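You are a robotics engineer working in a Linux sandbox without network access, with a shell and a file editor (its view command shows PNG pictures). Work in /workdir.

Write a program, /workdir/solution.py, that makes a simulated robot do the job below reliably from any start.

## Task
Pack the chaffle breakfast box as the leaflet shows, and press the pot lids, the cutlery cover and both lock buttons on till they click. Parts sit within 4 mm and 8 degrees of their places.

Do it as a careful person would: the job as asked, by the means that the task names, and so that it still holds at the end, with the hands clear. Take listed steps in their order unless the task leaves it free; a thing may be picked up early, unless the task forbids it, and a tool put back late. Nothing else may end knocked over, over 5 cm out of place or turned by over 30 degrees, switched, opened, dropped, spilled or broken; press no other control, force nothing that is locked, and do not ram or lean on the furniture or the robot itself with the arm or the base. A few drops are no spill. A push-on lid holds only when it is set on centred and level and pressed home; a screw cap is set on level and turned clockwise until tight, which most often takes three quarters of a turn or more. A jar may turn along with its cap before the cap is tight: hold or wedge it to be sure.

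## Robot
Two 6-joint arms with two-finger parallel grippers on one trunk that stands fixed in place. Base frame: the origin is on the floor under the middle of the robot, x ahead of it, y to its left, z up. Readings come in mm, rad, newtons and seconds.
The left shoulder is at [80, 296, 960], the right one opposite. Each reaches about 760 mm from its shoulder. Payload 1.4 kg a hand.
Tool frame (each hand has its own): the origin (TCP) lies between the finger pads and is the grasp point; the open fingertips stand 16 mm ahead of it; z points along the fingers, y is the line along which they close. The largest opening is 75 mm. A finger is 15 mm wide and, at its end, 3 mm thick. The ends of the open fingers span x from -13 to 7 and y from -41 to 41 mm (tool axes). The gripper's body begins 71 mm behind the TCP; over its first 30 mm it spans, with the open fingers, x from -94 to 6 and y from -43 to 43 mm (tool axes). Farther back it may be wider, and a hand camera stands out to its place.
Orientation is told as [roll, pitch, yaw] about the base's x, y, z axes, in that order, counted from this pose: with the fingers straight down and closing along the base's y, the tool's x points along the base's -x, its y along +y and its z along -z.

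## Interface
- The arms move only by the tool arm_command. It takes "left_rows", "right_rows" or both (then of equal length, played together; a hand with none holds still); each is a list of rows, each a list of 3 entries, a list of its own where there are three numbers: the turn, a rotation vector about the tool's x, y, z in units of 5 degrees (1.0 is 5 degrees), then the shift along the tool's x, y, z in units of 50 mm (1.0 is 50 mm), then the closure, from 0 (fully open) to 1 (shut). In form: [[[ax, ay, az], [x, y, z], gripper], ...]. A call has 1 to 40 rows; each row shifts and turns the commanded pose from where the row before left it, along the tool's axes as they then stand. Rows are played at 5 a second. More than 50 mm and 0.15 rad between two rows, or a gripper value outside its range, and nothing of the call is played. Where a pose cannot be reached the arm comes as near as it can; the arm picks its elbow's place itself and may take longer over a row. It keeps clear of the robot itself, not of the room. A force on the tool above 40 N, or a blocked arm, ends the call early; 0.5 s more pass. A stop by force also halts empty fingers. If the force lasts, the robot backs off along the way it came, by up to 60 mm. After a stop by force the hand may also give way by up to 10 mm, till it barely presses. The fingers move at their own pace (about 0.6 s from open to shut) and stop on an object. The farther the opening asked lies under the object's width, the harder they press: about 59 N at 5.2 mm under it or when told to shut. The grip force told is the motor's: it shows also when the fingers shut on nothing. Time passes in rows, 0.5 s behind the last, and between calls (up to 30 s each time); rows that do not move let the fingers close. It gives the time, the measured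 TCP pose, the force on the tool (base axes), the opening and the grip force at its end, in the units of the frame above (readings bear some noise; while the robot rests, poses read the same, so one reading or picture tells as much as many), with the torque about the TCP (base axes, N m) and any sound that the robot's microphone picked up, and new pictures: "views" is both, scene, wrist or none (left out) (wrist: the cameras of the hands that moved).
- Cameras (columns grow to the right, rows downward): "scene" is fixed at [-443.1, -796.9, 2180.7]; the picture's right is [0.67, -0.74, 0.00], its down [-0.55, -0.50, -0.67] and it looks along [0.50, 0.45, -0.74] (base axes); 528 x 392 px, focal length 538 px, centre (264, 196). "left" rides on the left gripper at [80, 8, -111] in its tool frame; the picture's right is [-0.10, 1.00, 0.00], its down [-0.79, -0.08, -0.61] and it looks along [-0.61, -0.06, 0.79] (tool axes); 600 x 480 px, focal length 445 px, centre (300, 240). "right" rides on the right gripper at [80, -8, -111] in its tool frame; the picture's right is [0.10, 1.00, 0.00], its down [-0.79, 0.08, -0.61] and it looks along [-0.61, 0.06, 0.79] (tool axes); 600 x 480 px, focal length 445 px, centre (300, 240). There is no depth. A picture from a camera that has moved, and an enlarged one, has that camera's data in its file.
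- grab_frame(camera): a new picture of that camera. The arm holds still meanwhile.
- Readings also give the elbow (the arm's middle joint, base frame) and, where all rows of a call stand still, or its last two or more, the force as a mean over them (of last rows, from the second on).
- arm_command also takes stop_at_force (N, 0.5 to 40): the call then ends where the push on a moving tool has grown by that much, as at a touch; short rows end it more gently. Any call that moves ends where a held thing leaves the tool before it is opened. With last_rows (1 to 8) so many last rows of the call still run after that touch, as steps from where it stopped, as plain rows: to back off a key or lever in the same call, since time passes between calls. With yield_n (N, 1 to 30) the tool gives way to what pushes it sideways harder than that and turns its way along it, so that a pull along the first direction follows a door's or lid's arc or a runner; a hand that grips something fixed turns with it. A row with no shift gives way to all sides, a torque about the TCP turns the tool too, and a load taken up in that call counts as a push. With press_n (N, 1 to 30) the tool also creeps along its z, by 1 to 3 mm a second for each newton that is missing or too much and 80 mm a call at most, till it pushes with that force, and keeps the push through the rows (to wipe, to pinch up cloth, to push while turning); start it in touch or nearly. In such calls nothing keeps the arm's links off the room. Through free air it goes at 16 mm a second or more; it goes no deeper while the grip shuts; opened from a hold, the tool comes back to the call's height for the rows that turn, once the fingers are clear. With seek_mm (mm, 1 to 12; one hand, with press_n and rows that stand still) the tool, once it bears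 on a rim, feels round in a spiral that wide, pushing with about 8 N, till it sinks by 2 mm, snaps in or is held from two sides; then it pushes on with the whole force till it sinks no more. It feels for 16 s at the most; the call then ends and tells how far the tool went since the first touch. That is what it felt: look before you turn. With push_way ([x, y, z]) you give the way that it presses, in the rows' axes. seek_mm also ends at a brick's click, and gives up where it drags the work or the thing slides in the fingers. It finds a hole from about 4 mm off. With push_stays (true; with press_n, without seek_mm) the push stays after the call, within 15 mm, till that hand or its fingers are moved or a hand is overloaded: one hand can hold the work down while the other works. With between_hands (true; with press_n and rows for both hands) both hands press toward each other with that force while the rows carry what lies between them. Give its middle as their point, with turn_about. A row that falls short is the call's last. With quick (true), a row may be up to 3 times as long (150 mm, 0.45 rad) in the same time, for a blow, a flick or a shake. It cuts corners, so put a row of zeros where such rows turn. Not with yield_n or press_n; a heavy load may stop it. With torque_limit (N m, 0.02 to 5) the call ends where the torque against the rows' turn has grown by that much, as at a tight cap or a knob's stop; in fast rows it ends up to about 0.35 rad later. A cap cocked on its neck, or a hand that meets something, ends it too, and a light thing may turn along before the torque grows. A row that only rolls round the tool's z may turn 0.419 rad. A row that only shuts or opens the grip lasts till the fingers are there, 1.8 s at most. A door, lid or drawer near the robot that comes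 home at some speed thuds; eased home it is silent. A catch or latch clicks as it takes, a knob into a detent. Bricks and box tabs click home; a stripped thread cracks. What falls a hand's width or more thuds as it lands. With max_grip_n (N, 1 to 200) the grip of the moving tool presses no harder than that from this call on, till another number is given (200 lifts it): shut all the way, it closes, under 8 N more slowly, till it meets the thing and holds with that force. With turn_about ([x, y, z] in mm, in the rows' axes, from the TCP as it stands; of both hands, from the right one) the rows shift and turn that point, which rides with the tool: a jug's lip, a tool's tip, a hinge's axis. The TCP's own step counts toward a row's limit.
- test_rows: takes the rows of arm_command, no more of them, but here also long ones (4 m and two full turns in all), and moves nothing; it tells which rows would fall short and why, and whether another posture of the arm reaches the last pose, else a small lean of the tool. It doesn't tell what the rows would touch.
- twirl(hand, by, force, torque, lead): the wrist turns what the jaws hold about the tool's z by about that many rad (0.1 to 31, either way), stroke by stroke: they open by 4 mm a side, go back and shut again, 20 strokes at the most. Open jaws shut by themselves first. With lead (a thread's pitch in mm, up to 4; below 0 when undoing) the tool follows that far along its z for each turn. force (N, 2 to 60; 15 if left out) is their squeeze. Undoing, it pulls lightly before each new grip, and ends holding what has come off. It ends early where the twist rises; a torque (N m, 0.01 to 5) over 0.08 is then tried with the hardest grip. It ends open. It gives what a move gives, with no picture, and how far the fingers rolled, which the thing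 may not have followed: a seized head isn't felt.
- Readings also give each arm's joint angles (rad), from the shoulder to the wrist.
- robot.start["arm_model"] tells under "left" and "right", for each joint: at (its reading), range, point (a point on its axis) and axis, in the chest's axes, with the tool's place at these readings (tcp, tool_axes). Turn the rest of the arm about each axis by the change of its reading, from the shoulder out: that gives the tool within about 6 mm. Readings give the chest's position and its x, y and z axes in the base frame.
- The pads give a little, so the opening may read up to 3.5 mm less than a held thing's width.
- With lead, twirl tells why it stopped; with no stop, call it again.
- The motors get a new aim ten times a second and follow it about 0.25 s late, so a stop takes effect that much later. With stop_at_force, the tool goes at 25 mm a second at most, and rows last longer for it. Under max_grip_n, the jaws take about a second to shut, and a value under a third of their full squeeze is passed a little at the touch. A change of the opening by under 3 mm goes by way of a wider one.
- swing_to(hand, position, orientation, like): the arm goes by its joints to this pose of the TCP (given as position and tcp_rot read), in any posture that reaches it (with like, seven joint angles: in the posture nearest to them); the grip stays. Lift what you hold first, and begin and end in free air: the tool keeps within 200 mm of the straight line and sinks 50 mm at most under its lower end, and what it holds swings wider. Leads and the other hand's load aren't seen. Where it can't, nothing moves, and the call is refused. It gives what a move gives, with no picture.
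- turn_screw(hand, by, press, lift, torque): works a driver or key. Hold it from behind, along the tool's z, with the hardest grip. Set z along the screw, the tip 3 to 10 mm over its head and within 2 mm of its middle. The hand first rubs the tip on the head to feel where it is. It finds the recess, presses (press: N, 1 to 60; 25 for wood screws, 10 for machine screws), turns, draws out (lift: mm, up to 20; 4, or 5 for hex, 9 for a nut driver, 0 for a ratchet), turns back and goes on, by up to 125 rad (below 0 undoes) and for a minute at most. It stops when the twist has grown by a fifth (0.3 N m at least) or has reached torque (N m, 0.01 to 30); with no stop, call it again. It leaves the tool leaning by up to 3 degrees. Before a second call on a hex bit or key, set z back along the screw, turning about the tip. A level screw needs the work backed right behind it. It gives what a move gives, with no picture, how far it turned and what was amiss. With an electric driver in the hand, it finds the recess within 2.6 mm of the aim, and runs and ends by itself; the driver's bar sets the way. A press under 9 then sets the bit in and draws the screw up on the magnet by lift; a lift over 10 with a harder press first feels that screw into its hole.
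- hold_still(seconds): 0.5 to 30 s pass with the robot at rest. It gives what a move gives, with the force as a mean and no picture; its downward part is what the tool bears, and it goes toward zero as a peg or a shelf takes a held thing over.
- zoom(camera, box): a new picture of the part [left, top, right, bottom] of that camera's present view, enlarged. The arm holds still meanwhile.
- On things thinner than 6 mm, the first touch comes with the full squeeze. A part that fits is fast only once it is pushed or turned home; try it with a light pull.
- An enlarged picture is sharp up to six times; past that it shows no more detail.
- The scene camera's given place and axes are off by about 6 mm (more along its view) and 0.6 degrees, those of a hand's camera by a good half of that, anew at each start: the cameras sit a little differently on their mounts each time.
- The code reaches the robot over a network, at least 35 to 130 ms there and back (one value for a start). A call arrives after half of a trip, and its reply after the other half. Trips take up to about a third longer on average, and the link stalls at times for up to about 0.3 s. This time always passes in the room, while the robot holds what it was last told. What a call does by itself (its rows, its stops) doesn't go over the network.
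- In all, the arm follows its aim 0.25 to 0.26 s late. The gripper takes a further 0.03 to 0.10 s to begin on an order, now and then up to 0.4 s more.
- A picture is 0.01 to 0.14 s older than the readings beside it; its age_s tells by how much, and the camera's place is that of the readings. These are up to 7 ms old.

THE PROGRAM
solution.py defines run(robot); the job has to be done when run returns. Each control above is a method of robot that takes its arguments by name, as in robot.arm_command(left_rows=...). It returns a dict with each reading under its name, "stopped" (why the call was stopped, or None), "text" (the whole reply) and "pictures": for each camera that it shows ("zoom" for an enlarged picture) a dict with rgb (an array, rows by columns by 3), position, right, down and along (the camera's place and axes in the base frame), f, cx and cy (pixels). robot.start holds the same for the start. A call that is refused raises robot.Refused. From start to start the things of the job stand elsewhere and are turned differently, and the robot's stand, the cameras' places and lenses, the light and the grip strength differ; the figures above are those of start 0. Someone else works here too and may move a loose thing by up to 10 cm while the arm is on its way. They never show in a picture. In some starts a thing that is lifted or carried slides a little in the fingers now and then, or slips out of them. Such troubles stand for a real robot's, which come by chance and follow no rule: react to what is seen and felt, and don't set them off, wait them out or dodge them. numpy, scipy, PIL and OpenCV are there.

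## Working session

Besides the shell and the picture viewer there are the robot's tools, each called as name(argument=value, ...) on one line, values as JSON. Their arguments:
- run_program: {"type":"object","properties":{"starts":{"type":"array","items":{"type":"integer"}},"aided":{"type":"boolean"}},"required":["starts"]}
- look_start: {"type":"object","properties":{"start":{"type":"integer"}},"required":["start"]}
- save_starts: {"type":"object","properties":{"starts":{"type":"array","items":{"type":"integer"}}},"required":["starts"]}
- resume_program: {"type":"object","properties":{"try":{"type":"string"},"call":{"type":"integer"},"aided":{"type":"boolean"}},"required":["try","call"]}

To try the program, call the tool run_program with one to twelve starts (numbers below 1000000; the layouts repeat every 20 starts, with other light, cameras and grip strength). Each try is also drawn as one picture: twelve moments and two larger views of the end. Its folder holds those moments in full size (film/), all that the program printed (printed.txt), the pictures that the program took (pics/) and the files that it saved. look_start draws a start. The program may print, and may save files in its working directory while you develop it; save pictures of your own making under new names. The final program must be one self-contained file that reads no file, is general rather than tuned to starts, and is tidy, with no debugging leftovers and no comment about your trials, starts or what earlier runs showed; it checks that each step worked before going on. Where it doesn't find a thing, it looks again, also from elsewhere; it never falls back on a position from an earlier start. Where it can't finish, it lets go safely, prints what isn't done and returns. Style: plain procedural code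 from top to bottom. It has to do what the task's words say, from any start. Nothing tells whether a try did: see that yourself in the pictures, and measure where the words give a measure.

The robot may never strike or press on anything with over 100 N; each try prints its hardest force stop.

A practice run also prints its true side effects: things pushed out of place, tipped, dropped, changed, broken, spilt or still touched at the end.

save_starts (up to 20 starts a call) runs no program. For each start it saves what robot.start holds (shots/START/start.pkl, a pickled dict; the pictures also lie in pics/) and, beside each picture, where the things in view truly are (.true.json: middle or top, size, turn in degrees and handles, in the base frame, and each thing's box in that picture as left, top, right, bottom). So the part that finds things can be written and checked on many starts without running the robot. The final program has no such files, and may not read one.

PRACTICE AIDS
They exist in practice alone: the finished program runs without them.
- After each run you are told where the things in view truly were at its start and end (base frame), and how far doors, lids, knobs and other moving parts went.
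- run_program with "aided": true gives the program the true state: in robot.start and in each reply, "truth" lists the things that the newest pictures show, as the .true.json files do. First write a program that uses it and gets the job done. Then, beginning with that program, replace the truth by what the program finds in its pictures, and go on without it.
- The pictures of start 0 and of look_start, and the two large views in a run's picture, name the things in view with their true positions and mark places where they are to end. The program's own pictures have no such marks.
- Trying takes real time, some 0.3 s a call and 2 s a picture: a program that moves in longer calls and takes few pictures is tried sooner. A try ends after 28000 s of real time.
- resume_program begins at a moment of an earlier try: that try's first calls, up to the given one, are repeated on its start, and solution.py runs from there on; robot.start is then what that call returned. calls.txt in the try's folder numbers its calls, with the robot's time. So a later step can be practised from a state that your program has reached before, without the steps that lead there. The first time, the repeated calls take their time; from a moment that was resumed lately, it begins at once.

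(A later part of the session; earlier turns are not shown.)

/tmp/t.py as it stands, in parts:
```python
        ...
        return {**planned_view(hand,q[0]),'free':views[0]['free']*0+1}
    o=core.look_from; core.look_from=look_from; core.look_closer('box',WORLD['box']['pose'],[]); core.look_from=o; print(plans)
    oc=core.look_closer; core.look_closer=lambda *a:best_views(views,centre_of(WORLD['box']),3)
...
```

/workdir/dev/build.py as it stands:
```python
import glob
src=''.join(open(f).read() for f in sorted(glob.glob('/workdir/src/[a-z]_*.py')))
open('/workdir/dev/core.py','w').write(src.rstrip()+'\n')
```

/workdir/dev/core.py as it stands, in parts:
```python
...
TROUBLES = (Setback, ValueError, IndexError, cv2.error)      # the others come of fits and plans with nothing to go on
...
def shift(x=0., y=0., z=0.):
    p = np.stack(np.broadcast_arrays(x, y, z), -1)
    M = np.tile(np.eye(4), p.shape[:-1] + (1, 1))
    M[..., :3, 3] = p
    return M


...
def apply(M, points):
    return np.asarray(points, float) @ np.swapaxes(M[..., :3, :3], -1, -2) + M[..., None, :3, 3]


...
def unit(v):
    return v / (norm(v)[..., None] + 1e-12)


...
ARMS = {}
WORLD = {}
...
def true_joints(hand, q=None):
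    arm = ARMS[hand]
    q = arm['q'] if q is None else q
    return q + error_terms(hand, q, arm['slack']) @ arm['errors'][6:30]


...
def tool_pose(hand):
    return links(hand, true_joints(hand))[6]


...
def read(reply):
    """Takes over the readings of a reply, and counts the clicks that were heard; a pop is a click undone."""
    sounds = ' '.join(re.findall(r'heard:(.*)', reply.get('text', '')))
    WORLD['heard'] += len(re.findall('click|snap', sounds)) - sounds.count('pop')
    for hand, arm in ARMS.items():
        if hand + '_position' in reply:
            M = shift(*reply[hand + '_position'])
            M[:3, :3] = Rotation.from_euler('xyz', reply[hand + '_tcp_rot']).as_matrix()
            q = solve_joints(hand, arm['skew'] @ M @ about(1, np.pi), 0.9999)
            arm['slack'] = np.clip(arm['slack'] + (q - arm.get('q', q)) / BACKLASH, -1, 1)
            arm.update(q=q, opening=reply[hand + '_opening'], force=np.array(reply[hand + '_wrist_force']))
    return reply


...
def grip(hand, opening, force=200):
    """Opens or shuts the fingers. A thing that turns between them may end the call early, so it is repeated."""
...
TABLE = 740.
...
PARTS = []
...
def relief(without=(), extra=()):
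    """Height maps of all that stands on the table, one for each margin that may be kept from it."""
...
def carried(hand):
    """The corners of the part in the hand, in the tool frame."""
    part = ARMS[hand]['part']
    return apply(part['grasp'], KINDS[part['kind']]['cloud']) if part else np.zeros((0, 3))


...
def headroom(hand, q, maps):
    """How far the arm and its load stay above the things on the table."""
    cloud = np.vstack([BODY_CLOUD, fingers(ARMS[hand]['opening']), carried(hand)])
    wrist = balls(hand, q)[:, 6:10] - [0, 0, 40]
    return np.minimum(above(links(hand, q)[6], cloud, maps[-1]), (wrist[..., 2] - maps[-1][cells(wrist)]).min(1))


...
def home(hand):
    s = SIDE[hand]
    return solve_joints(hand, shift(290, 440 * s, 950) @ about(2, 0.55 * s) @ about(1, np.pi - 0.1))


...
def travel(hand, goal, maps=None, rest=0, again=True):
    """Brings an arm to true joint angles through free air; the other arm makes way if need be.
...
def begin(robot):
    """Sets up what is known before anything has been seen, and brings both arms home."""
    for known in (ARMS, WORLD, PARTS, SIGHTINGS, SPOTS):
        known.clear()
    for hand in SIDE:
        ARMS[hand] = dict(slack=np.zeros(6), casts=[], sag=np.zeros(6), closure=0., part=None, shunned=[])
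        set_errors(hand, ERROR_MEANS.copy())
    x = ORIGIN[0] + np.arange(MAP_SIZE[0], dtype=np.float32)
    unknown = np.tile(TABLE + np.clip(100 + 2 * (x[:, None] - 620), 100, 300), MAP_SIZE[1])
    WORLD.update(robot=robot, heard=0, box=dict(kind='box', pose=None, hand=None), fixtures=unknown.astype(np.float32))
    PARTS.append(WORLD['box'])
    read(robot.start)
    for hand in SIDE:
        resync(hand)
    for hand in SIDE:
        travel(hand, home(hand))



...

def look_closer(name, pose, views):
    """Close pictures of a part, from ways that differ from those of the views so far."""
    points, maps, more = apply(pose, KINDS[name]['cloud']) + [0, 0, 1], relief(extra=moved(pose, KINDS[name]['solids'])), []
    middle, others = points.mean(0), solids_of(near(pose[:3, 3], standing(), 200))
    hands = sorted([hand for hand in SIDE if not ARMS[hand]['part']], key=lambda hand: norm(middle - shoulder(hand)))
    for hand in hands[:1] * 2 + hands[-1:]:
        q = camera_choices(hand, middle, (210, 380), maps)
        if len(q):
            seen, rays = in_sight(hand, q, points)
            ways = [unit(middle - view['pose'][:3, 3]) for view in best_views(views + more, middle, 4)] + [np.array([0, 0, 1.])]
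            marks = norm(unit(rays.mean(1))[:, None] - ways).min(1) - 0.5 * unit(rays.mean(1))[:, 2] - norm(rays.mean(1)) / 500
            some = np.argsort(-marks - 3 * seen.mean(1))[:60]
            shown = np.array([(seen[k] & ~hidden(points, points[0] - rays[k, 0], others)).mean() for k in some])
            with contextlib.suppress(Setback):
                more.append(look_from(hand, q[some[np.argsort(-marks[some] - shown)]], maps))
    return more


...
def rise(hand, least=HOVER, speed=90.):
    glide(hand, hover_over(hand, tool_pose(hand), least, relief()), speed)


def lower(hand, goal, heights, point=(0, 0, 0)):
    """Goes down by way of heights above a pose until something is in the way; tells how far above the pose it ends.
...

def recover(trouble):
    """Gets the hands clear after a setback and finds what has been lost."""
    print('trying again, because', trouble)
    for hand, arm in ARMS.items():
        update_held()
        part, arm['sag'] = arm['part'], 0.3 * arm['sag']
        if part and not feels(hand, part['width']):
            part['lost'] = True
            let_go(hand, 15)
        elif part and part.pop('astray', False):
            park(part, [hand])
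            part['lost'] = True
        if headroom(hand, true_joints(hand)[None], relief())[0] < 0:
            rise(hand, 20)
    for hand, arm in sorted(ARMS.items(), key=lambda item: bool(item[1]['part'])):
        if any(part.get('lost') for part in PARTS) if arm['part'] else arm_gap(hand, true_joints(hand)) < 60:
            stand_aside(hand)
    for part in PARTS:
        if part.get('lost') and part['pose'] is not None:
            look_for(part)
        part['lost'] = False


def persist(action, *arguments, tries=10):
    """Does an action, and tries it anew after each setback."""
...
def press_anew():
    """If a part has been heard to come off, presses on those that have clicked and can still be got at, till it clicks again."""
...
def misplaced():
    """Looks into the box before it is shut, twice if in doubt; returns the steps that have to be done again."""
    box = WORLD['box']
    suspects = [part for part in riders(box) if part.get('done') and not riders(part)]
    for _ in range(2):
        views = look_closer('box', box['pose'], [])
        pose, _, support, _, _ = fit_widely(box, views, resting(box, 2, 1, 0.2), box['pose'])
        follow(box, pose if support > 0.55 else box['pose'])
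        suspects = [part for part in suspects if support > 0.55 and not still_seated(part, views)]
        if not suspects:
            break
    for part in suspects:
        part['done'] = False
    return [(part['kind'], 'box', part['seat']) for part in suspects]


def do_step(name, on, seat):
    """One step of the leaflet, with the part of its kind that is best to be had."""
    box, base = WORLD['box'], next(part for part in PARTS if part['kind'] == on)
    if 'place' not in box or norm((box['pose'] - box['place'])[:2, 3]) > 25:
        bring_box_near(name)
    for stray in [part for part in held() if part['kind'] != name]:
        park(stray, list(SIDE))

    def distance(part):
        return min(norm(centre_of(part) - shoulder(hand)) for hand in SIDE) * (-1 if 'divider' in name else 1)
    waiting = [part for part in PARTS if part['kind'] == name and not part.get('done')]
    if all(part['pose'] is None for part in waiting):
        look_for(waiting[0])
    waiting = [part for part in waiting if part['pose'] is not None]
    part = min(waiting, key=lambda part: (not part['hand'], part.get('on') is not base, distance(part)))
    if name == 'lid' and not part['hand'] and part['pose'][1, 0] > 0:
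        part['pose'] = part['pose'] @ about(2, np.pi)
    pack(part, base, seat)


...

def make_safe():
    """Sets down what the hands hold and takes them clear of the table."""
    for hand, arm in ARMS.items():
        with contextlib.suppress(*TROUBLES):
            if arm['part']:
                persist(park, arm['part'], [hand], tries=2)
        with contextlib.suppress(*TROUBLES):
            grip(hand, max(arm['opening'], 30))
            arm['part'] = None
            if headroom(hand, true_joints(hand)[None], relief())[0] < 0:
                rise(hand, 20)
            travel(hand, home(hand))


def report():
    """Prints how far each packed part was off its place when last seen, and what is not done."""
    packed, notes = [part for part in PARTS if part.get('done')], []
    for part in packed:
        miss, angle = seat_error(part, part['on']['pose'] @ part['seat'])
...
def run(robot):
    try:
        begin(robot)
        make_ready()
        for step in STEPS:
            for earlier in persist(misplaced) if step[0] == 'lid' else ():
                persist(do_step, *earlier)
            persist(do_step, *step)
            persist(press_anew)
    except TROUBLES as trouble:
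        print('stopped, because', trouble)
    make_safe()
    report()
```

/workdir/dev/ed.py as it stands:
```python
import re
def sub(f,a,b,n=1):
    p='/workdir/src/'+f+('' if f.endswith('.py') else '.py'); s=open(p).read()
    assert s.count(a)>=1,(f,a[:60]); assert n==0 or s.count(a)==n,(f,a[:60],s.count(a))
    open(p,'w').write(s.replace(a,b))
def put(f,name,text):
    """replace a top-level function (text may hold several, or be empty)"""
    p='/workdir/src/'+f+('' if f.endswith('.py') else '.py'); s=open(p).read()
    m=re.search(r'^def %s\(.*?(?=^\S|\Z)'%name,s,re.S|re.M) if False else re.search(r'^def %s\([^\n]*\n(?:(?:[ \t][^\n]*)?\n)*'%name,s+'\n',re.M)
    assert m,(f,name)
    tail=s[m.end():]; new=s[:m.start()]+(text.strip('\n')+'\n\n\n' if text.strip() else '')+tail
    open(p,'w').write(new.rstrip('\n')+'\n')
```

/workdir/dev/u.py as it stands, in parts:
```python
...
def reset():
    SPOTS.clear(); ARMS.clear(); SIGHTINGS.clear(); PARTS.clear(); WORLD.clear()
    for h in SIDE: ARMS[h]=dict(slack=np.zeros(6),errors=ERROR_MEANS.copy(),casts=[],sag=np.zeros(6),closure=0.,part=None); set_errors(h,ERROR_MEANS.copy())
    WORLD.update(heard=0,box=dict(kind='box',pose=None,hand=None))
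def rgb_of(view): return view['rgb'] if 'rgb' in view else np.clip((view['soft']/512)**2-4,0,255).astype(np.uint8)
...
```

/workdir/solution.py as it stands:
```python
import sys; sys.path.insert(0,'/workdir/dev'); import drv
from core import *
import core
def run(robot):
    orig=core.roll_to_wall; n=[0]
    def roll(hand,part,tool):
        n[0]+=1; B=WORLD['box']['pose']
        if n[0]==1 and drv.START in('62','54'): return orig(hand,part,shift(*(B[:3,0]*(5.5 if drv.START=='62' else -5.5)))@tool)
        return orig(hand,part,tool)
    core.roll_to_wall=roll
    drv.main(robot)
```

```bash
cd /workdir; python3 - <<'E'
import sys; sys.path.insert(0,'dev')
from ed import *
sub('i_observing','''def look_closer(name, pose, views):
    """Close pictures of a part, from ways that differ from those of the views so far."""''','''def look_closer(name, pose, views, steep=0.5):
    """Close pictures of a part, from ways that differ from those of the views so far; steep is the weight of looking down."""''')
sub('i_observing','.min(1) - 0.5 * unit(rays.mean(1))[:, 2] -','.min(1) - steep * unit(rays.mean(1))[:, 2] -')
sub('k_job',"look_closer('box', box['pose'], [])","look_closer('box', box['pose'], [], 2.5)")
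put('k_job','make_safe','''
def make_safe():
    """Sets down what the hands hold, if need be right where they are, and takes them clear of the table."""
    for hand, arm in ARMS.items():
        with contextlib.suppress(*TROUBLES):
            if arm['part']:
                persist(park, arm['part'], [hand], tries=2)
        with contextlib.suppress(*TROUBLES):
            if arm['part']:
                height = apply(tool_pose(hand), carried(hand))[:, 2].min() - TABLE
                lower(hand, shift(z=-height) @ tool_pose(hand), np.arange(height, -4, -8))
        with contextlib.suppress(*TROUBLES):
            grip(hand, max(arm['opening'], arm['part']['width'] + 12 if arm['part'] else 0))
            arm['part'] = None
            if headroom(hand, true_joints(hand)[None], relief())[0] < 0:
                rise(hand, 20)
            travel(hand, home(hand))
''')
sub('k_job','''    except TROUBLES as trouble:
        print('stopped, because', trouble)''','''    except Exception as trouble:
        print('stopped, because', trouble)''')
sub('k_job','''    box, base = WORLD['box'], next(part for part in PARTS if part['kind'] == on)
''','''    box, base = WORLD['box'], next(part for part in PARTS if part['kind'] == on)
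''')
sub('k_job',"""    print('trying again, because', trouble)
""","")
sub('k_job',"def recover(trouble):","def recover():")
sub('k_job',"""                recover(trouble)""","""                print(f'trying {action.__name__.replace("_", " ")} again, because {trouble}')
                recover()""")
# keep the earlier form: the driver logs through recover(trouble)
sub('k_job',"""                print(f'trying {action.__name__.replace("_", " ")} again, because {trouble}')
                recover()""","""                recover(trouble)""")
sub('k_job','''def recover():
    """Gets the hands clear after a setback and finds what has been lost."""
''','''def recover(trouble):
    """Gets the hands clear after a setback and finds what has been lost."""
    print(f'trying again at {WORLD["time"]:.0f} s, because {trouble}')
''')
sub('c_arm','''    for hand, arm in ARMS.items():
        if hand + '_position' in reply:''','''    WORLD['time'] = reply.get('t', WORLD['time'])
    for hand, arm in ARMS.items():
        if hand + '_position' in reply:''')
sub('f_looking','WORLD.update(robot=robot, heard=0,','WORLD.update(robot=robot, time=0., heard=0,')
E
sed -i "s/WORLD.update(heard=0,box=/WORLD.update(time=0.,heard=0,box=/" dev/u.py
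python3 dev/build.py; python3 dev/lint.py; sed -i "s/core.look_closer('box',WORLD\['box'\]\['pose'\],\[\])/core.look_closer('box',WORLD['box']['pose'],[],2.5)/" /tmp/t.py; python3 /tmp/t.py 035_start{67,85} | grep -v packed; cd dev; python3 dry.py 1,9
```

```text
unused top ['run']
dups ['KINDS']
long lines 0 150
Counter({'box': 20, 'heard': 8, 'fixtures': 6, 'table': 6, 'robot': 4, 'time': 2})
[('left', array([-84.,  66., 211.]), np.float64(0.8)), ('left', array([ 70.,  87., 222.]), np.float64(0.8)), ('right', array([ 89., -86., 219.]), np.float64(0.86))]
[] 3.0232033729553223
not done: lid, button, button, fork, spoon, cover
[]
[('right', array([-84.,  63., 217.]), np.float64(0.77)), ('right', array([ 65., -57., 206.]), np.float64(0.6)), ('left', array([ 59.,  69., 239.]), np.float64(0.76))]
[] 2.2291250228881836
not done: lid, button, button, fork, spoon, cover
[]
start1 t708 cpu81 -1  : gRl1 parkl1 gLl7 parkl7 gLl7 parkl7 gRl14 parkl14 gLl25 drag135/0 | 0lo: gLl41~20 drag21/2 LOOK gLl55 seatl55 | 9ch: gLl61~50 <tip l59 r37->36 at[-1.  0. 33.]->[ 4.  0. 29.] move[-11.  -5.  -5.] back42->46> parkl51 gLl6 seatl6d2
start9 t671 cpu51 -1  : gRl1 drag36/0 | 9ch: gRl57 parkl57 gRl0 seatl0
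```

```bash
cd /workdir; cp dev/core.py solution.py; rm -rf /tmp/src_036; cp -r src /tmp/src_036
df -h /workdir | tail -1
```

```text
/dev/vda        252G   13G   69G  16% /
```

run_program(starts=[101,106,108,109,110,113,115,116])

```text
start 101: the program ran to its end; ended at 1279 s after 906 calls; force stops 0; side effects: none; picture: runs/036_start101/film.png
truly, at the start (base frame, mm): breakfast box middle [579.0, 3.0, 778.0], turned -91.0 degrees; long divider middle [660.0, 260.0, 775.0], turned -90.0 degrees; short divider middle [628.0, 260.0, 775.0], turned -90.0 degrees; short divider middle [596.0, 260.0, 775.0], turned -90.0 degrees; ice pack middle [743.0, 340.0, 766.0], turned -177.0 degrees; chaffle half middle [758.0, 228.0, 763.0], turned 85.0 degrees; chaffle half middle [547.0, 210.0, 763.0], turned 82.0 degrees; chaffle half middle [472.0, 480.0, 768.0], turned 29.0 degrees; chaffle half middle [328.0, 200.0, 763.0], turned -65.0 degrees; sausage link middle [332.0, 74.0, 750.0], turned -87.0 degrees; sausage link middle [604.0, 529.0, 750.0], turned -179.0 degrees; syrup pot middle [387.0, 93.0, 759.0], turned -135.0 degrees; cream cheese pot middle [340.0, -95.0, 759.0], turned -96.0 degrees; breakfast box lid middle [591.0, -303.0, 748.0], turned -90.0 degrees; travel fork middle [384.0, -381.0, 744.0], turned -89.0 degrees; travel spoon middle [339.0, -430.0, 744.0], turned 87.0 degrees
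truly, at the end (base frame, mm): breakfast box middle [446.0, 8.0, 778.0], turned -92.0 degrees; breakfast box lid middle [445.0, 8.0, 810.0], turned -92.0 degrees; travel fork middle [456.0, 8.0, 811.0], turned -92.0 degrees; travel spoon middle [433.0, 8.0, 811.0], turned -92.0 degrees; cutlery cover middle [445.0, 8.0, 816.0], turned -92.0 degrees; lock button middle [451.0, 131.0, 815.0], turned 17.0 degrees; lock button middle [441.0, -115.0, 815.0], turned -159.0 degrees; sausage board middle [405.0, 392.0, 744.0], turned -72.0 degrees; toast rack middle [448.0, 240.0, 751.0], turned -90.0 degrees; divider stand middle [605.0, 258.0, 752.0], turned -67.0 degrees
trying again at 1111 s, because the fingers met something beside the button
packed: long divider 1.0 mm/0 deg, short divider 1.1 mm/0 deg, short divider 1.6 mm/0 deg, lid 0.3 mm/0 deg, ice pack 2.1 mm/1 deg, cover clicked, cheese pot 1.9 mm/0 deg, syrup pot 1.7 mm/0 deg, fork 0.3 mm/0 deg, pot lid clicked, pot lid clicked, button clicked, button clicked, chaffle 2.7 mm/0 deg, chaffle 3.3 mm/0 deg, chaffle 2.9 mm/0 deg, chaffle 2.2 mm/1 deg, sausage 2.8 mm/0 deg, sausage 2.8 mm/1 deg, spoon 0.9 mm/0 deg
the job is done

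start 106: the program ran to its end; ended at 1532 s after 980 calls; force stops 0; side effects: none; picture: runs/036_start106/film.png
truly, at the start (base frame, mm): breakfast box middle [578.0, 1.0, 778.0], turned -85.0 degrees; long divider middle [670.0, 250.0, 775.0], turned -84.0 degrees; short divider middle [638.0, 247.0, 775.0], turned -84.0 degrees; short divider middle [607.0, 243.0, 775.0], turned -84.0 degrees; ice pack middle [601.0, 481.0, 766.0], turned -43.0 degrees; chaffle half middle [357.0, 311.0, 763.0], turned 7.0 degrees; chaffle half middle [392.0, 153.0, 763.0], turned 178.0 degrees; chaffle half middle [778.0, 141.0, 763.0], turned 77.0 degrees; chaffle half middle [523.0, 460.0, 763.0], turned 105.0 degrees; sausage link middle [695.0, 397.0, 750.0], turned -13.0 degrees; sausage link middle [529.0, 351.0, 750.0], turned -52.0 degrees; syrup pot middle [423.0, 74.0, 759.0], turned 50.0 degrees; cream cheese pot middle [352.0, 4.0, 759.0], turned -95.0 degrees; breakfast box lid middle [598.0, -300.0, 748.0], turned -90.0 degrees; travel fork middle [313.0, -379.0, 744.0], turned -85.0 degrees; travel spoon middle [379.0, -323.0, 744.0], turned -99.0 degrees
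truly, at the end (base frame, mm): breakfast box middle [437.0, -12.0, 778.0], turned -86.0 degrees; breakfast box lid middle [436.0, -13.0, 810.0], turned -86.0 degrees; travel fork middle [448.0, -11.0, 811.0], turned -86.0 degrees; travel spoon middle [425.0, -12.0, 811.0], turned -86.0 degrees; cutlery cover middle [436.0, -13.0, 816.0], turned -86.0 degrees; lock button middle [428.0, 111.0, 815.0], turned 1.0 degrees; lock button middle [446.0, -134.0, 815.0], turned -3.0 degrees; toast rack middle [448.0, 240.0, 751.0], turned -90.0 degrees; divider stand middle [602.0, 236.0, 752.0], turned -65.0 degrees
trying again at 146 s, because the cheese pot is not where it was
trying again at 629 s, because the ice pack is not in the left hand
trying again at 1030 s, because the right hand did not get the chaffle
packed: long divider 0.7 mm/0 deg, short divider 0.9 mm/0 deg, short divider 2.4 mm/1 deg, lid 0.0 mm/0 deg, ice pack 2.5 mm/0 deg, cover clicked, cheese pot 2.3 mm/0 deg, syrup pot 1.1 mm/0 deg, fork 0.7 mm/0 deg, pot lid clicked, pot lid clicked, button clicked, button clicked, chaffle 1.5 mm/1 deg, chaffle 1.5 mm/0 deg, chaffle 1.7 mm/0 deg, chaffle 1.4 mm/0 deg, sausage 0.5 mm/1 deg, sausage 2.2 mm/0 deg, spoon 1.6 mm/0 deg
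the job is done

start 108: the program ran to its end; ended at 905 s after 614 calls; force stops 0; side effects: none; picture: runs/036_start108/film.png
truly, at the start (base frame, mm): breakfast box middle [553.0, 3.0, 778.0], turned -87.0 degrees; long divider middle [653.0, 276.0, 775.0], turned -84.0 degrees; short divider middle [621.0, 272.0, 775.0], turned -84.0 degrees; short divider middle [589.0, 269.0, 775.0], turned -84.0 degrees; ice pack middle [775.0, 154.0, 766.0], turned 62.0 degrees; chaffle half middle [485.0, 393.0, 772.0], turned 136.0 degrees; chaffle half middle [465.0, 251.0, 770.0], turned -101.0 degrees; chaffle half middle [775.0, 309.0, 763.0], turned 61.0 degrees; chaffle half middle [332.0, 158.0, 763.0], turned 86.0 degrees; sausage link middle [349.0, 470.0, 750.0], turned 88.0 degrees; sausage link middle [359.0, 337.0, 750.0], turned 90.0 degrees; syrup pot middle [414.0, -23.0, 759.0], turned 101.0 degrees; cream cheese pot middle [335.0, -33.0, 759.0], turned 56.0 degrees; breakfast box lid middle [598.0, -300.0, 748.0], turned -90.0 degrees; travel fork middle [322.0, -370.0, 744.0], turned -86.0 degrees; travel spoon middle [386.0, -310.0, 744.0], turned -84.0 degrees
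truly, at the end (base frame, mm): breakfast box middle [424.0, -20.0, 778.0], turned -87.0 degrees; long divider middle [424.0, -20.0, 771.0], turned 3.0 degrees; short divider middle [469.0, 37.0, 771.0], turned -87.0 degrees; short divider middle [422.0, -74.0, 771.0], turned -88.0 degrees; ice pack middle [489.0, 38.0, 770.0], turned -87.0 degrees; chaffle half middle [390.0, 33.0, 767.0], turned 93.0 degrees; chaffle half middle [418.0, 36.0, 767.0], turned -87.0 degrees; chaffle half middle [359.0, 26.0, 776.0], turned -86.0 degrees; chaffle half middle [447.0, 37.0, 767.0], turned 93.0 degrees; sausage link middle [401.0, -77.0, 754.0], turned -87.0 degrees; sausage link middle [366.0, -79.0, 754.0], turned 91.0 degrees; cream cheese pot middle [387.0, -452.0, 759.0], turned -11.0 degrees; breakfast box lid middle [598.0, -300.0, 748.0], turned -90.0 degrees; travel fork middle [322.0, -370.0, 744.0], turned -86.0 degrees; travel spoon middle [386.0, -310.0, 744.0], turned -84.0 degrees; pot lid middle [471.0, -462.0, 745.0], turned -49.0 degrees
trying again at 271 s, because the box is not where it was
trying again at 313 s, because the box is not where it was
trying again at 665 s, because the ice pack has slid in the fingers
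trying again at 731 s, because the chaffle is not where it was
trying again at 876 s, because the chaffle has slid in the fingers
trying again at 876 s, because there is no way to set the chaffle down
trying again at 876 s, because there is no way to set the chaffle down
trying again at 876 s, because there is no way to set the chaffle down
trying again at 876 s, because there is no way to set the chaffle down
trying again at 876 s, because there is no way to set the chaffle down
trying again at 876 s, because there is no way to set the chaffle down
trying again at 876 s, because there is no way to set the chaffle down
trying again at 876 s, because there is no way to set the chaffle down
stopped, because there is no way to set the chaffle down
trying again at 876 s, because there is no way to set the chaffle down
packed: long divider 0.9 mm/0 deg, short divider 0.4 mm/0 deg, short divider 0.4 mm/0 deg, ice pack 1.8 mm/0 deg, chaffle 1.0 mm/0 deg, chaffle 0.2 mm/1 deg, chaffle 1.2 mm/1 deg, sausage 1.3 mm/3 deg, sausage 1.0 mm/0 deg
not done: chaffle, syrup pot, cheese pot, pot lid, pot lid, lid, button, button, fork, spoon, cover

start 109: the program ran to its end; ended at 1241 s after 794 calls; force stops 0; side effects: none; picture: runs/036_start109/film.png
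truly, at the start (base frame, mm): breakfast box middle [521.0, -342.0, 778.0], turned -89.0 degrees; long divider middle [659.0, -118.0, 775.0], turned -113.0 degrees; short divider middle [630.0, -106.0, 775.0], turned -113.0 degrees; short divider middle [600.0, -93.0, 775.0], turned -113.0 degrees; ice pack middle [564.0, 21.0, 766.0], turned -165.0 degrees; chaffle half middle [289.0, -204.0, 763.0], turned 109.0 degrees; chaffle half middle [523.0, -132.0, 763.0], turned 106.0 degrees; chaffle half middle [665.0, 96.0, 763.0], turned 49.0 degrees; chaffle half middle [445.0, 144.0, 763.0], turned 156.0 degrees; sausage link middle [359.0, 81.0, 759.0], turned 80.0 degrees; sausage link middle [473.0, 12.0, 750.0], turned 114.0 degrees; syrup pot middle [359.0, -381.0, 759.0], turned -24.0 degrees; cream cheese pot middle [282.0, 26.0, 759.0], turned -179.0 degrees; breakfast box lid middle [544.0, -680.0, 748.0], turned -92.0 degrees; travel fork middle [349.0, -684.0, 744.0], turned -88.0 degrees; travel spoon middle [303.0, -700.0, 744.0], turned -90.0 degrees
truly, at the end (base frame, mm): breakfast box middle [491.0, -340.0, 778.0], turned -90.0 degrees; breakfast box lid middle [492.0, -339.0, 810.0], turned -90.0 degrees; travel spoon middle [481.0, -339.0, 811.0], turned -90.0 degrees; cutlery cover middle [492.0, -339.0, 816.0], turned -89.0 degrees; lock button middle [492.0, -463.0, 815.0], turned -18.0 degrees; lock button middle [490.0, -217.0, 815.0], turned -111.0 degrees; linen caddy middle [503.0, 410.0, 771.0], turned -90.0 degrees; toast rack middle [398.0, -110.0, 751.0], turned -90.0 degrees
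trying again at 716 s, because the cheese pot is not where it was
trying again at 758 s, because the cheese pot is not where it was
trying again at 816 s, because the cheese pot is not where it was
packed: long divider 0.6 mm/0 deg, short divider 1.1 mm/0 deg, short divider 1.3 mm/0 deg, lid 0.0 mm/0 deg, ice pack 1.9 mm/1 deg, cover clicked, cheese pot 1.0 mm/0 deg, syrup pot 1.5 mm/0 deg, fork 3.2 mm/0 deg, pot lid clicked, pot lid clicked, button clicked, button clicked, chaffle 2.0 mm/0 deg, chaffle 0.7 mm/1 deg, chaffle 1.9 mm/1 deg, chaffle 2.4 mm/1 deg, sausage 1.1 mm/0 deg, sausage 2.4 mm/0 deg, spoon 1.7 mm/0 deg
the job is done

start 110: the program ran to its end; ended at 1136 s after 812 calls; force stops 0; side effects: none; picture: runs/036_start110/film.png
truly, at the start (base frame, mm): breakfast box middle [573.0, -96.0, 778.0], turned -95.0 degrees; long divider middle [636.0, 196.0, 775.0], turned -102.0 degrees; short divider middle [605.0, 203.0, 775.0], turned -102.0 degrees; short divider middle [573.0, 210.0, 775.0], turned -102.0 degrees; ice pack middle [784.0, 276.0, 766.0], turned -152.0 degrees; chaffle half middle [348.0, 134.0, 767.0], turned -156.0 degrees; chaffle half middle [438.0, 141.0, 770.0], turned -99.0 degrees; chaffle half middle [414.0, 327.0, 772.0], turned -13.0 degrees; chaffle half middle [719.0, 86.0, 763.0], turned 131.0 degrees; sausage link middle [324.0, 290.0, 750.0], turned 24.0 degrees; sausage link middle [533.0, 365.0, 750.0], turned -53.0 degrees; syrup pot middle [433.0, -158.0, 759.0], turned -164.0 degrees; cream cheese pot middle [391.0, -28.0, 759.0], turned -173.0 degrees; breakfast box lid middle [598.0, -400.0, 748.0], turned -90.0 degrees; travel fork middle [396.0, -478.0, 744.0], turned -89.0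 degrees; travel spoon middle [353.0, -450.0, 744.0], turned -90.0 degrees
truly, at the end (base frame, mm): breakfast box middle [414.0, -76.0, 778.0], turned -95.0 degrees; breakfast box lid middle [414.0, -77.0, 810.0], turned -95.0 degrees; travel fork middle [426.0, -78.0, 811.0], turned -95.0 degrees; travel spoon middle [403.0, -76.0, 811.0], turned -95.0 degrees; cutlery cover middle [414.0, -77.0, 816.0], turned -95.0 degrees; lock button middle [426.0, 47.0, 815.0], turned -173.0 degrees; lock button middle [403.0, -198.0, 815.0], turned 8.0 degrees; sausage board middle [412.0, 291.0, 744.0], turned -107.0 degrees; toast rack middle [454.0, 139.0, 751.0], turned -99.0 degrees; linen caddy middle [553.0, 660.0, 771.0], turned -90.0 degrees; divider stand middle [570.0, 205.0, 752.0], turned -81.0 degrees
packed: long divider 2.2 mm/0 deg, short divider 0.7 mm/1 deg, short divider 1.1 mm/1 deg, lid 0.1 mm/0 deg, ice pack 2.9 mm/0 deg, cover clicked, cheese pot 1.7 mm/0 deg, syrup pot 0.6 mm/0 deg, fork 0.5 mm/0 deg, pot lid clicked, pot lid clicked, button clicked, button clicked, chaffle 1.2 mm/1 deg, chaffle 2.3 mm/0 deg, chaffle 2.1 mm/0 deg, chaffle 1.8 mm/1 deg, sausage 1.4 mm/2 deg, sausage 1.1 mm/2 deg, spoon 0.6 mm/0 deg
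the job is done

start 113: the program ran to its end; ended at 1630 s after 1043 calls; force stops 0; side effects: none; picture: runs/036_start113/film.png
truly, at the start (base frame, mm): breakfast box middle [536.0, -92.0, 778.0], turned -94.0 degrees; long divider middle [735.0, 120.0, 775.0], turned -102.0 degrees; short divider middle [704.0, 127.0, 775.0], turned -102.0 degrees; short divider middle [673.0, 134.0, 775.0], turned -102.0 degrees; ice pack middle [677.0, 285.0, 766.0], turned 178.0 degrees; chaffle half middle [566.0, 296.0, 763.0], turned 139.0 degrees; chaffle half middle [421.0, 160.0, 770.0], turned -98.0 degrees; chaffle half middle [383.0, 389.0, 768.0], turned -88.0 degrees; chaffle half middle [485.0, 151.0, 770.0], turned -98.0 degrees; sausage link middle [451.0, 283.0, 756.0], turned 150.0 degrees; sausage link middle [287.0, 225.0, 750.0], turned -90.0 degrees; syrup pot middle [298.0, -20.0, 759.0], turned -150.0 degrees; cream cheese pot middle [400.0, -40.0, 759.0], turned 100.0 degrees; breakfast box lid middle [548.0, -400.0, 748.0], turned -90.0 degrees; travel fork middle [343.0, -384.0, 744.0], turned -94.0 degrees; travel spoon middle [287.0, -374.0, 744.0], turned -83.0 degrees
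truly, at the end (base frame, mm): breakfast box middle [413.0, -81.0, 778.0], turned -94.0 degrees; breakfast box lid middle [412.0, -81.0, 810.0], turned -94.0 degrees; travel spoon middle [400.0, -80.0, 811.0], turned -94.0 degrees; cutlery cover middle [412.0, -81.0, 816.0], turned 86.0 degrees; lock button middle [404.0, -204.0, 815.0], turned 32.0 degrees; lock button middle [421.0, 42.0, 815.0], turned 96.0 degrees; linen caddy middle [503.0, 660.0, 771.0], turned -90.0 degrees; toast rack middle [437.0, 157.0, 751.0], turned -98.0 degrees
trying again at 426 s, because the long divider is not where it was
trying again at 456 s, because the long divider is not where it was
trying again at 537 s, because the long divider is not where it was
trying again at 749 s, because the long divider has slid in the fingers
trying again at 805 s, because the short divider is not where it was
trying again at 892 s, because the fingers did not shut on the short divider
packed: long divider 1.0 mm/0 deg, short divider 0.8 mm/0 deg, short divider 1.5 mm/1 deg, lid 0.2 mm/0 deg, ice pack 0.8 mm/1 deg, cover clicked, cheese pot 0.7 mm/0 deg, syrup pot 0.6 mm/0 deg, fork 0.6 mm/0 deg, pot lid clicked, pot lid clicked, button clicked, button clicked, chaffle 2.2 mm/1 deg, chaffle 1.2 mm/1 deg, chaffle 1.5 mm/1 deg, chaffle 1.7 mm/1 deg, sausage 0.7 mm/1 deg, sausage 1.0 mm/0 deg, spoon 1.1 mm/1 deg
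the job is done

start 115: the program ran to its end; ended at 1068 s after 772 calls; force stops 0; side effects: none; picture: runs/036_start115/film.png
truly, at the start (base frame, mm): breakfast box middle [537.0, -53.0, 778.0], turned -89.0 degrees; long divider middle [581.0, 204.0, 775.0], turned -105.0 degrees; short divider middle [551.0, 213.0, 775.0], turned -105.0 degrees; short divider middle [520.0, 221.0, 775.0], turned -105.0 degrees; ice pack middle [647.0, 393.0, 766.0], turned 0.0 degrees; chaffle half middle [532.0, 362.0, 763.0], turned -30.0 degrees; chaffle half middle [282.0, 148.0, 763.0], turned -59.0 degrees; chaffle half middle [654.0, 61.0, 763.0], turned -87.0 degrees; chaffle half middle [725.0, 204.0, 763.0], turned 148.0 degrees; sausage link middle [360.0, 445.0, 759.0], turned 88.0 degrees; sausage link middle [423.0, 368.0, 759.0], turned -7.0 degrees; syrup pot middle [313.0, -143.0, 759.0], turned 85.0 degrees; cream cheese pot middle [406.0, -23.0, 759.0], turned -33.0 degrees; breakfast box lid middle [548.0, -350.0, 748.0], turned -90.0 degrees; travel fork middle [339.0, -400.0, 744.0], turned -92.0 degrees; travel spoon middle [282.0, -378.0, 744.0], turned -97.0 degrees
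truly, at the end (base frame, mm): breakfast box middle [441.0, -13.0, 778.0], turned -88.0 degrees; breakfast box lid middle [440.0, -14.0, 810.0], turned -88.0 degrees; travel fork middle [451.0, -13.0, 811.0], turned -89.0 degrees; travel spoon middle [428.0, -14.0, 811.0], turned -88.0 degrees; cutlery cover middle [440.0, -14.0, 816.0], turned 92.0 degrees; lock button middle [444.0, -136.0, 815.0], turned -12.0 degrees; lock button middle [437.0, 110.0, 815.0], turned -170.0 degrees; sausage board middle [394.0, 391.0, 744.0], turned -84.0 degrees; toast rack middle [398.0, 190.0, 751.0], turned -90.0 degrees; divider stand middle [551.0, 213.0, 752.0], turned -104.0 degrees; linen caddy middle [503.0, 710.0, 771.0], turned -90.0 degrees
trying again at 744 s, because the pot lid is not where it was
packed: long divider 0.4 mm/0 deg, short divider 1.1 mm/0 deg, short divider 0.9 mm/0 deg, lid 0.4 mm/0 deg, ice pack 2.6 mm/0 deg, cover clicked, cheese pot 0.3 mm/0 deg, syrup pot 1.1 mm/0 deg, fork 0.5 mm/0 deg, pot lid clicked, pot lid clicked, button clicked, button clicked, chaffle 1.6 mm/0 deg, chaffle 1.6 mm/1 deg, chaffle 1.8 mm/0 deg, chaffle 1.1 mm/1 deg, sausage 1.2 mm/1 deg, sausage 1.2 mm/0 deg, spoon 0.9 mm/0 deg
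the job is done

start 116: the program ran to its end; ended at 1266 s after 834 calls; force stops 0; side effects: none; picture: runs/036_start116/film.png
truly, at the start (base frame, mm): breakfast box middle [570.0, -109.0, 778.0], turned -89.0 degrees; long divider middle [682.0, 179.0, 775.0], turned -107.0 degrees; short divider middle [651.0, 189.0, 775.0], turned -107.0 degrees; short divider middle [621.0, 198.0, 775.0], turned -107.0 degrees; ice pack middle [735.0, 339.0, 766.0], turned 58.0 degrees; chaffle half middle [341.0, 348.0, 763.0], turned 33.0 degrees; chaffle half middle [461.0, -10.0, 763.0], turned -89.0 degrees; chaffle half middle [541.0, 174.0, 763.0], turned 98.0 degrees; chaffle half middle [633.0, 325.0, 763.0], turned 80.0 degrees; sausage link middle [379.0, 273.0, 755.0], turned 23.0 degrees; sausage link middle [540.0, 297.0, 750.0], turned -111.0 degrees; syrup pot middle [436.0, -113.0, 759.0], turned -159.0 degrees; cream cheese pot middle [346.0, 15.0, 759.0], turned -150.0 degrees; breakfast box lid middle [598.0, -400.0, 748.0], turned -90.0 degrees; travel fork middle [398.0, -465.0, 744.0], turned -89.0 degrees; travel spoon middle [342.0, -459.0, 744.0], turned -101.0 degrees
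truly, at the end (base frame, mm): breakfast box middle [415.0, -73.0, 778.0], turned -90.0 degrees; breakfast box lid middle [415.0, -73.0, 810.0], turned -90.0 degrees; travel fork middle [428.0, -73.0, 811.0], turned -91.0 degrees; travel spoon middle [404.0, -71.0, 811.0], turned -90.0 degrees; cutlery cover middle [415.0, -73.0, 816.0], turned -90.0 degrees; lock button middle [415.0, -196.0, 815.0], turned 34.0 degrees; lock button middle [415.0, 50.0, 815.0], turned 77.0 degrees; sausage board middle [445.0, 309.0, 744.0], turned -93.0 degrees; linen caddy middle [553.0, 660.0, 771.0], turned -90.0 degrees; toast rack middle [448.0, 140.0, 751.0], turned -90.0 degrees
trying again at 144 s, because the cheese pot is not where it was
trying again at 393 s, because the short divider is not where it was
packed: long divider 1.9 mm/1 deg, short divider 1.1 mm/0 deg, short divider 1.2 mm/1 deg, lid 0.1 mm/0 deg, ice pack 2.3 mm/1 deg, cover clicked, cheese pot 0.6 mm/0 deg, syrup pot 0.2 mm/0 deg, fork 1.3 mm/1 deg, pot lid clicked, pot lid clicked, button clicked, button clicked, chaffle 2.1 mm/0 deg, chaffle 1.9 mm/1 deg, chaffle 1.2 mm/1 deg, chaffle 2.3 mm/0 deg, sausage 0.9 mm/0 deg, sausage 2.2 mm/0 deg, spoon 1.4 mm/0 deg
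the job is done
```

```bash
cd /workdir
ls runs/036_start108/pics | tail -24; tail -75 runs/036_start108/calls.txt | tr '\n' ';'
```

```text
571_left.json
571_left.png
581_left.json
581_left.png
586_right.json
586_right.png
587_left.json
587_left.png
599_right.json
599_right.png
600_left.json
600_left.png
603_left.json
603_left.png
622_left.json
622_left.png
625_right.json
625_right.png
626_left.json
626_left.png
647_right.json
647_right.png
648_left.json
648_left.png
540 805.3 s arm_command;541 806.1 s arm_command;542 806.9 s arm_command;543 807.7 s arm_command;544 808.5 s arm_command;545 809.2 s arm_command;546 810.4 s arm_command;547 811.2 s arm_command;548 812.2 s arm_command;549 813.5 s arm_command;550 813.9 s grab_frame;551 814.0 s grab_frame;552 816.4 s arm_command;553 824.5 s arm_command;554 824.6 s grab_frame;555 826.2 s arm_command;556 827.0 s arm_command;557 827.8 s arm_command;558 828.6 s arm_command;559 829.5 s arm_command;560 830.6 s arm_command;561 831.8 s arm_command;562 832.6 s arm_command;563 833.4 s arm_command;564 834.2 s arm_command;565 835.1 s arm_command;566 837.6 s arm_command;567 838.6 s arm_command;568 839.8 s arm_command;569 840.8 s arm_command;570 842.0 s arm_command;571 843.4 s arm_command;572 843.4 s grab_frame;573 851.7 s arm_command;574 854.1 s arm_command;575 854.2 s grab_frame;576 854.3 s grab_frame;577 855.6 s arm_command;578 856.5 s arm_command;579 857.3 s arm_command;580 859.1 s arm_command;581 860.1 s arm_command;582 861.1 s arm_command;583 861.9 s arm_command;584 862.8 s arm_command;585 863.5 s arm_command;586 864.3 s arm_command;587 865.1 s arm_command;588 865.9 s arm_command;589 866.9 s arm_command;590 867.9 s arm_command;591 868.9 s arm_command;592 869.8 s arm_command;593 870.8 s arm_command;594 872.4 s arm_command;595 873.4 s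 arm_command;596 875.8 s arm_command;597 875.8 s grab_frame;598 876.0 s grab_frame;599 885.9 s arm_command;600 886.7 s arm_command;601 887.5 s arm_command;602 888.3 s arm_command;603 889.1 s arm_command;604 889.9 s arm_command;605 890.7 s arm_command;606 891.6 s arm_command;607 892.6 s arm_command;608 893.6 s arm_command;609 894.8 s arm_command;610 895.8 s arm_command;611 897.2 s arm_command;612 901.1 s arm_command;613 901.9 s arm_command;614 904.9 s arm_command;
```

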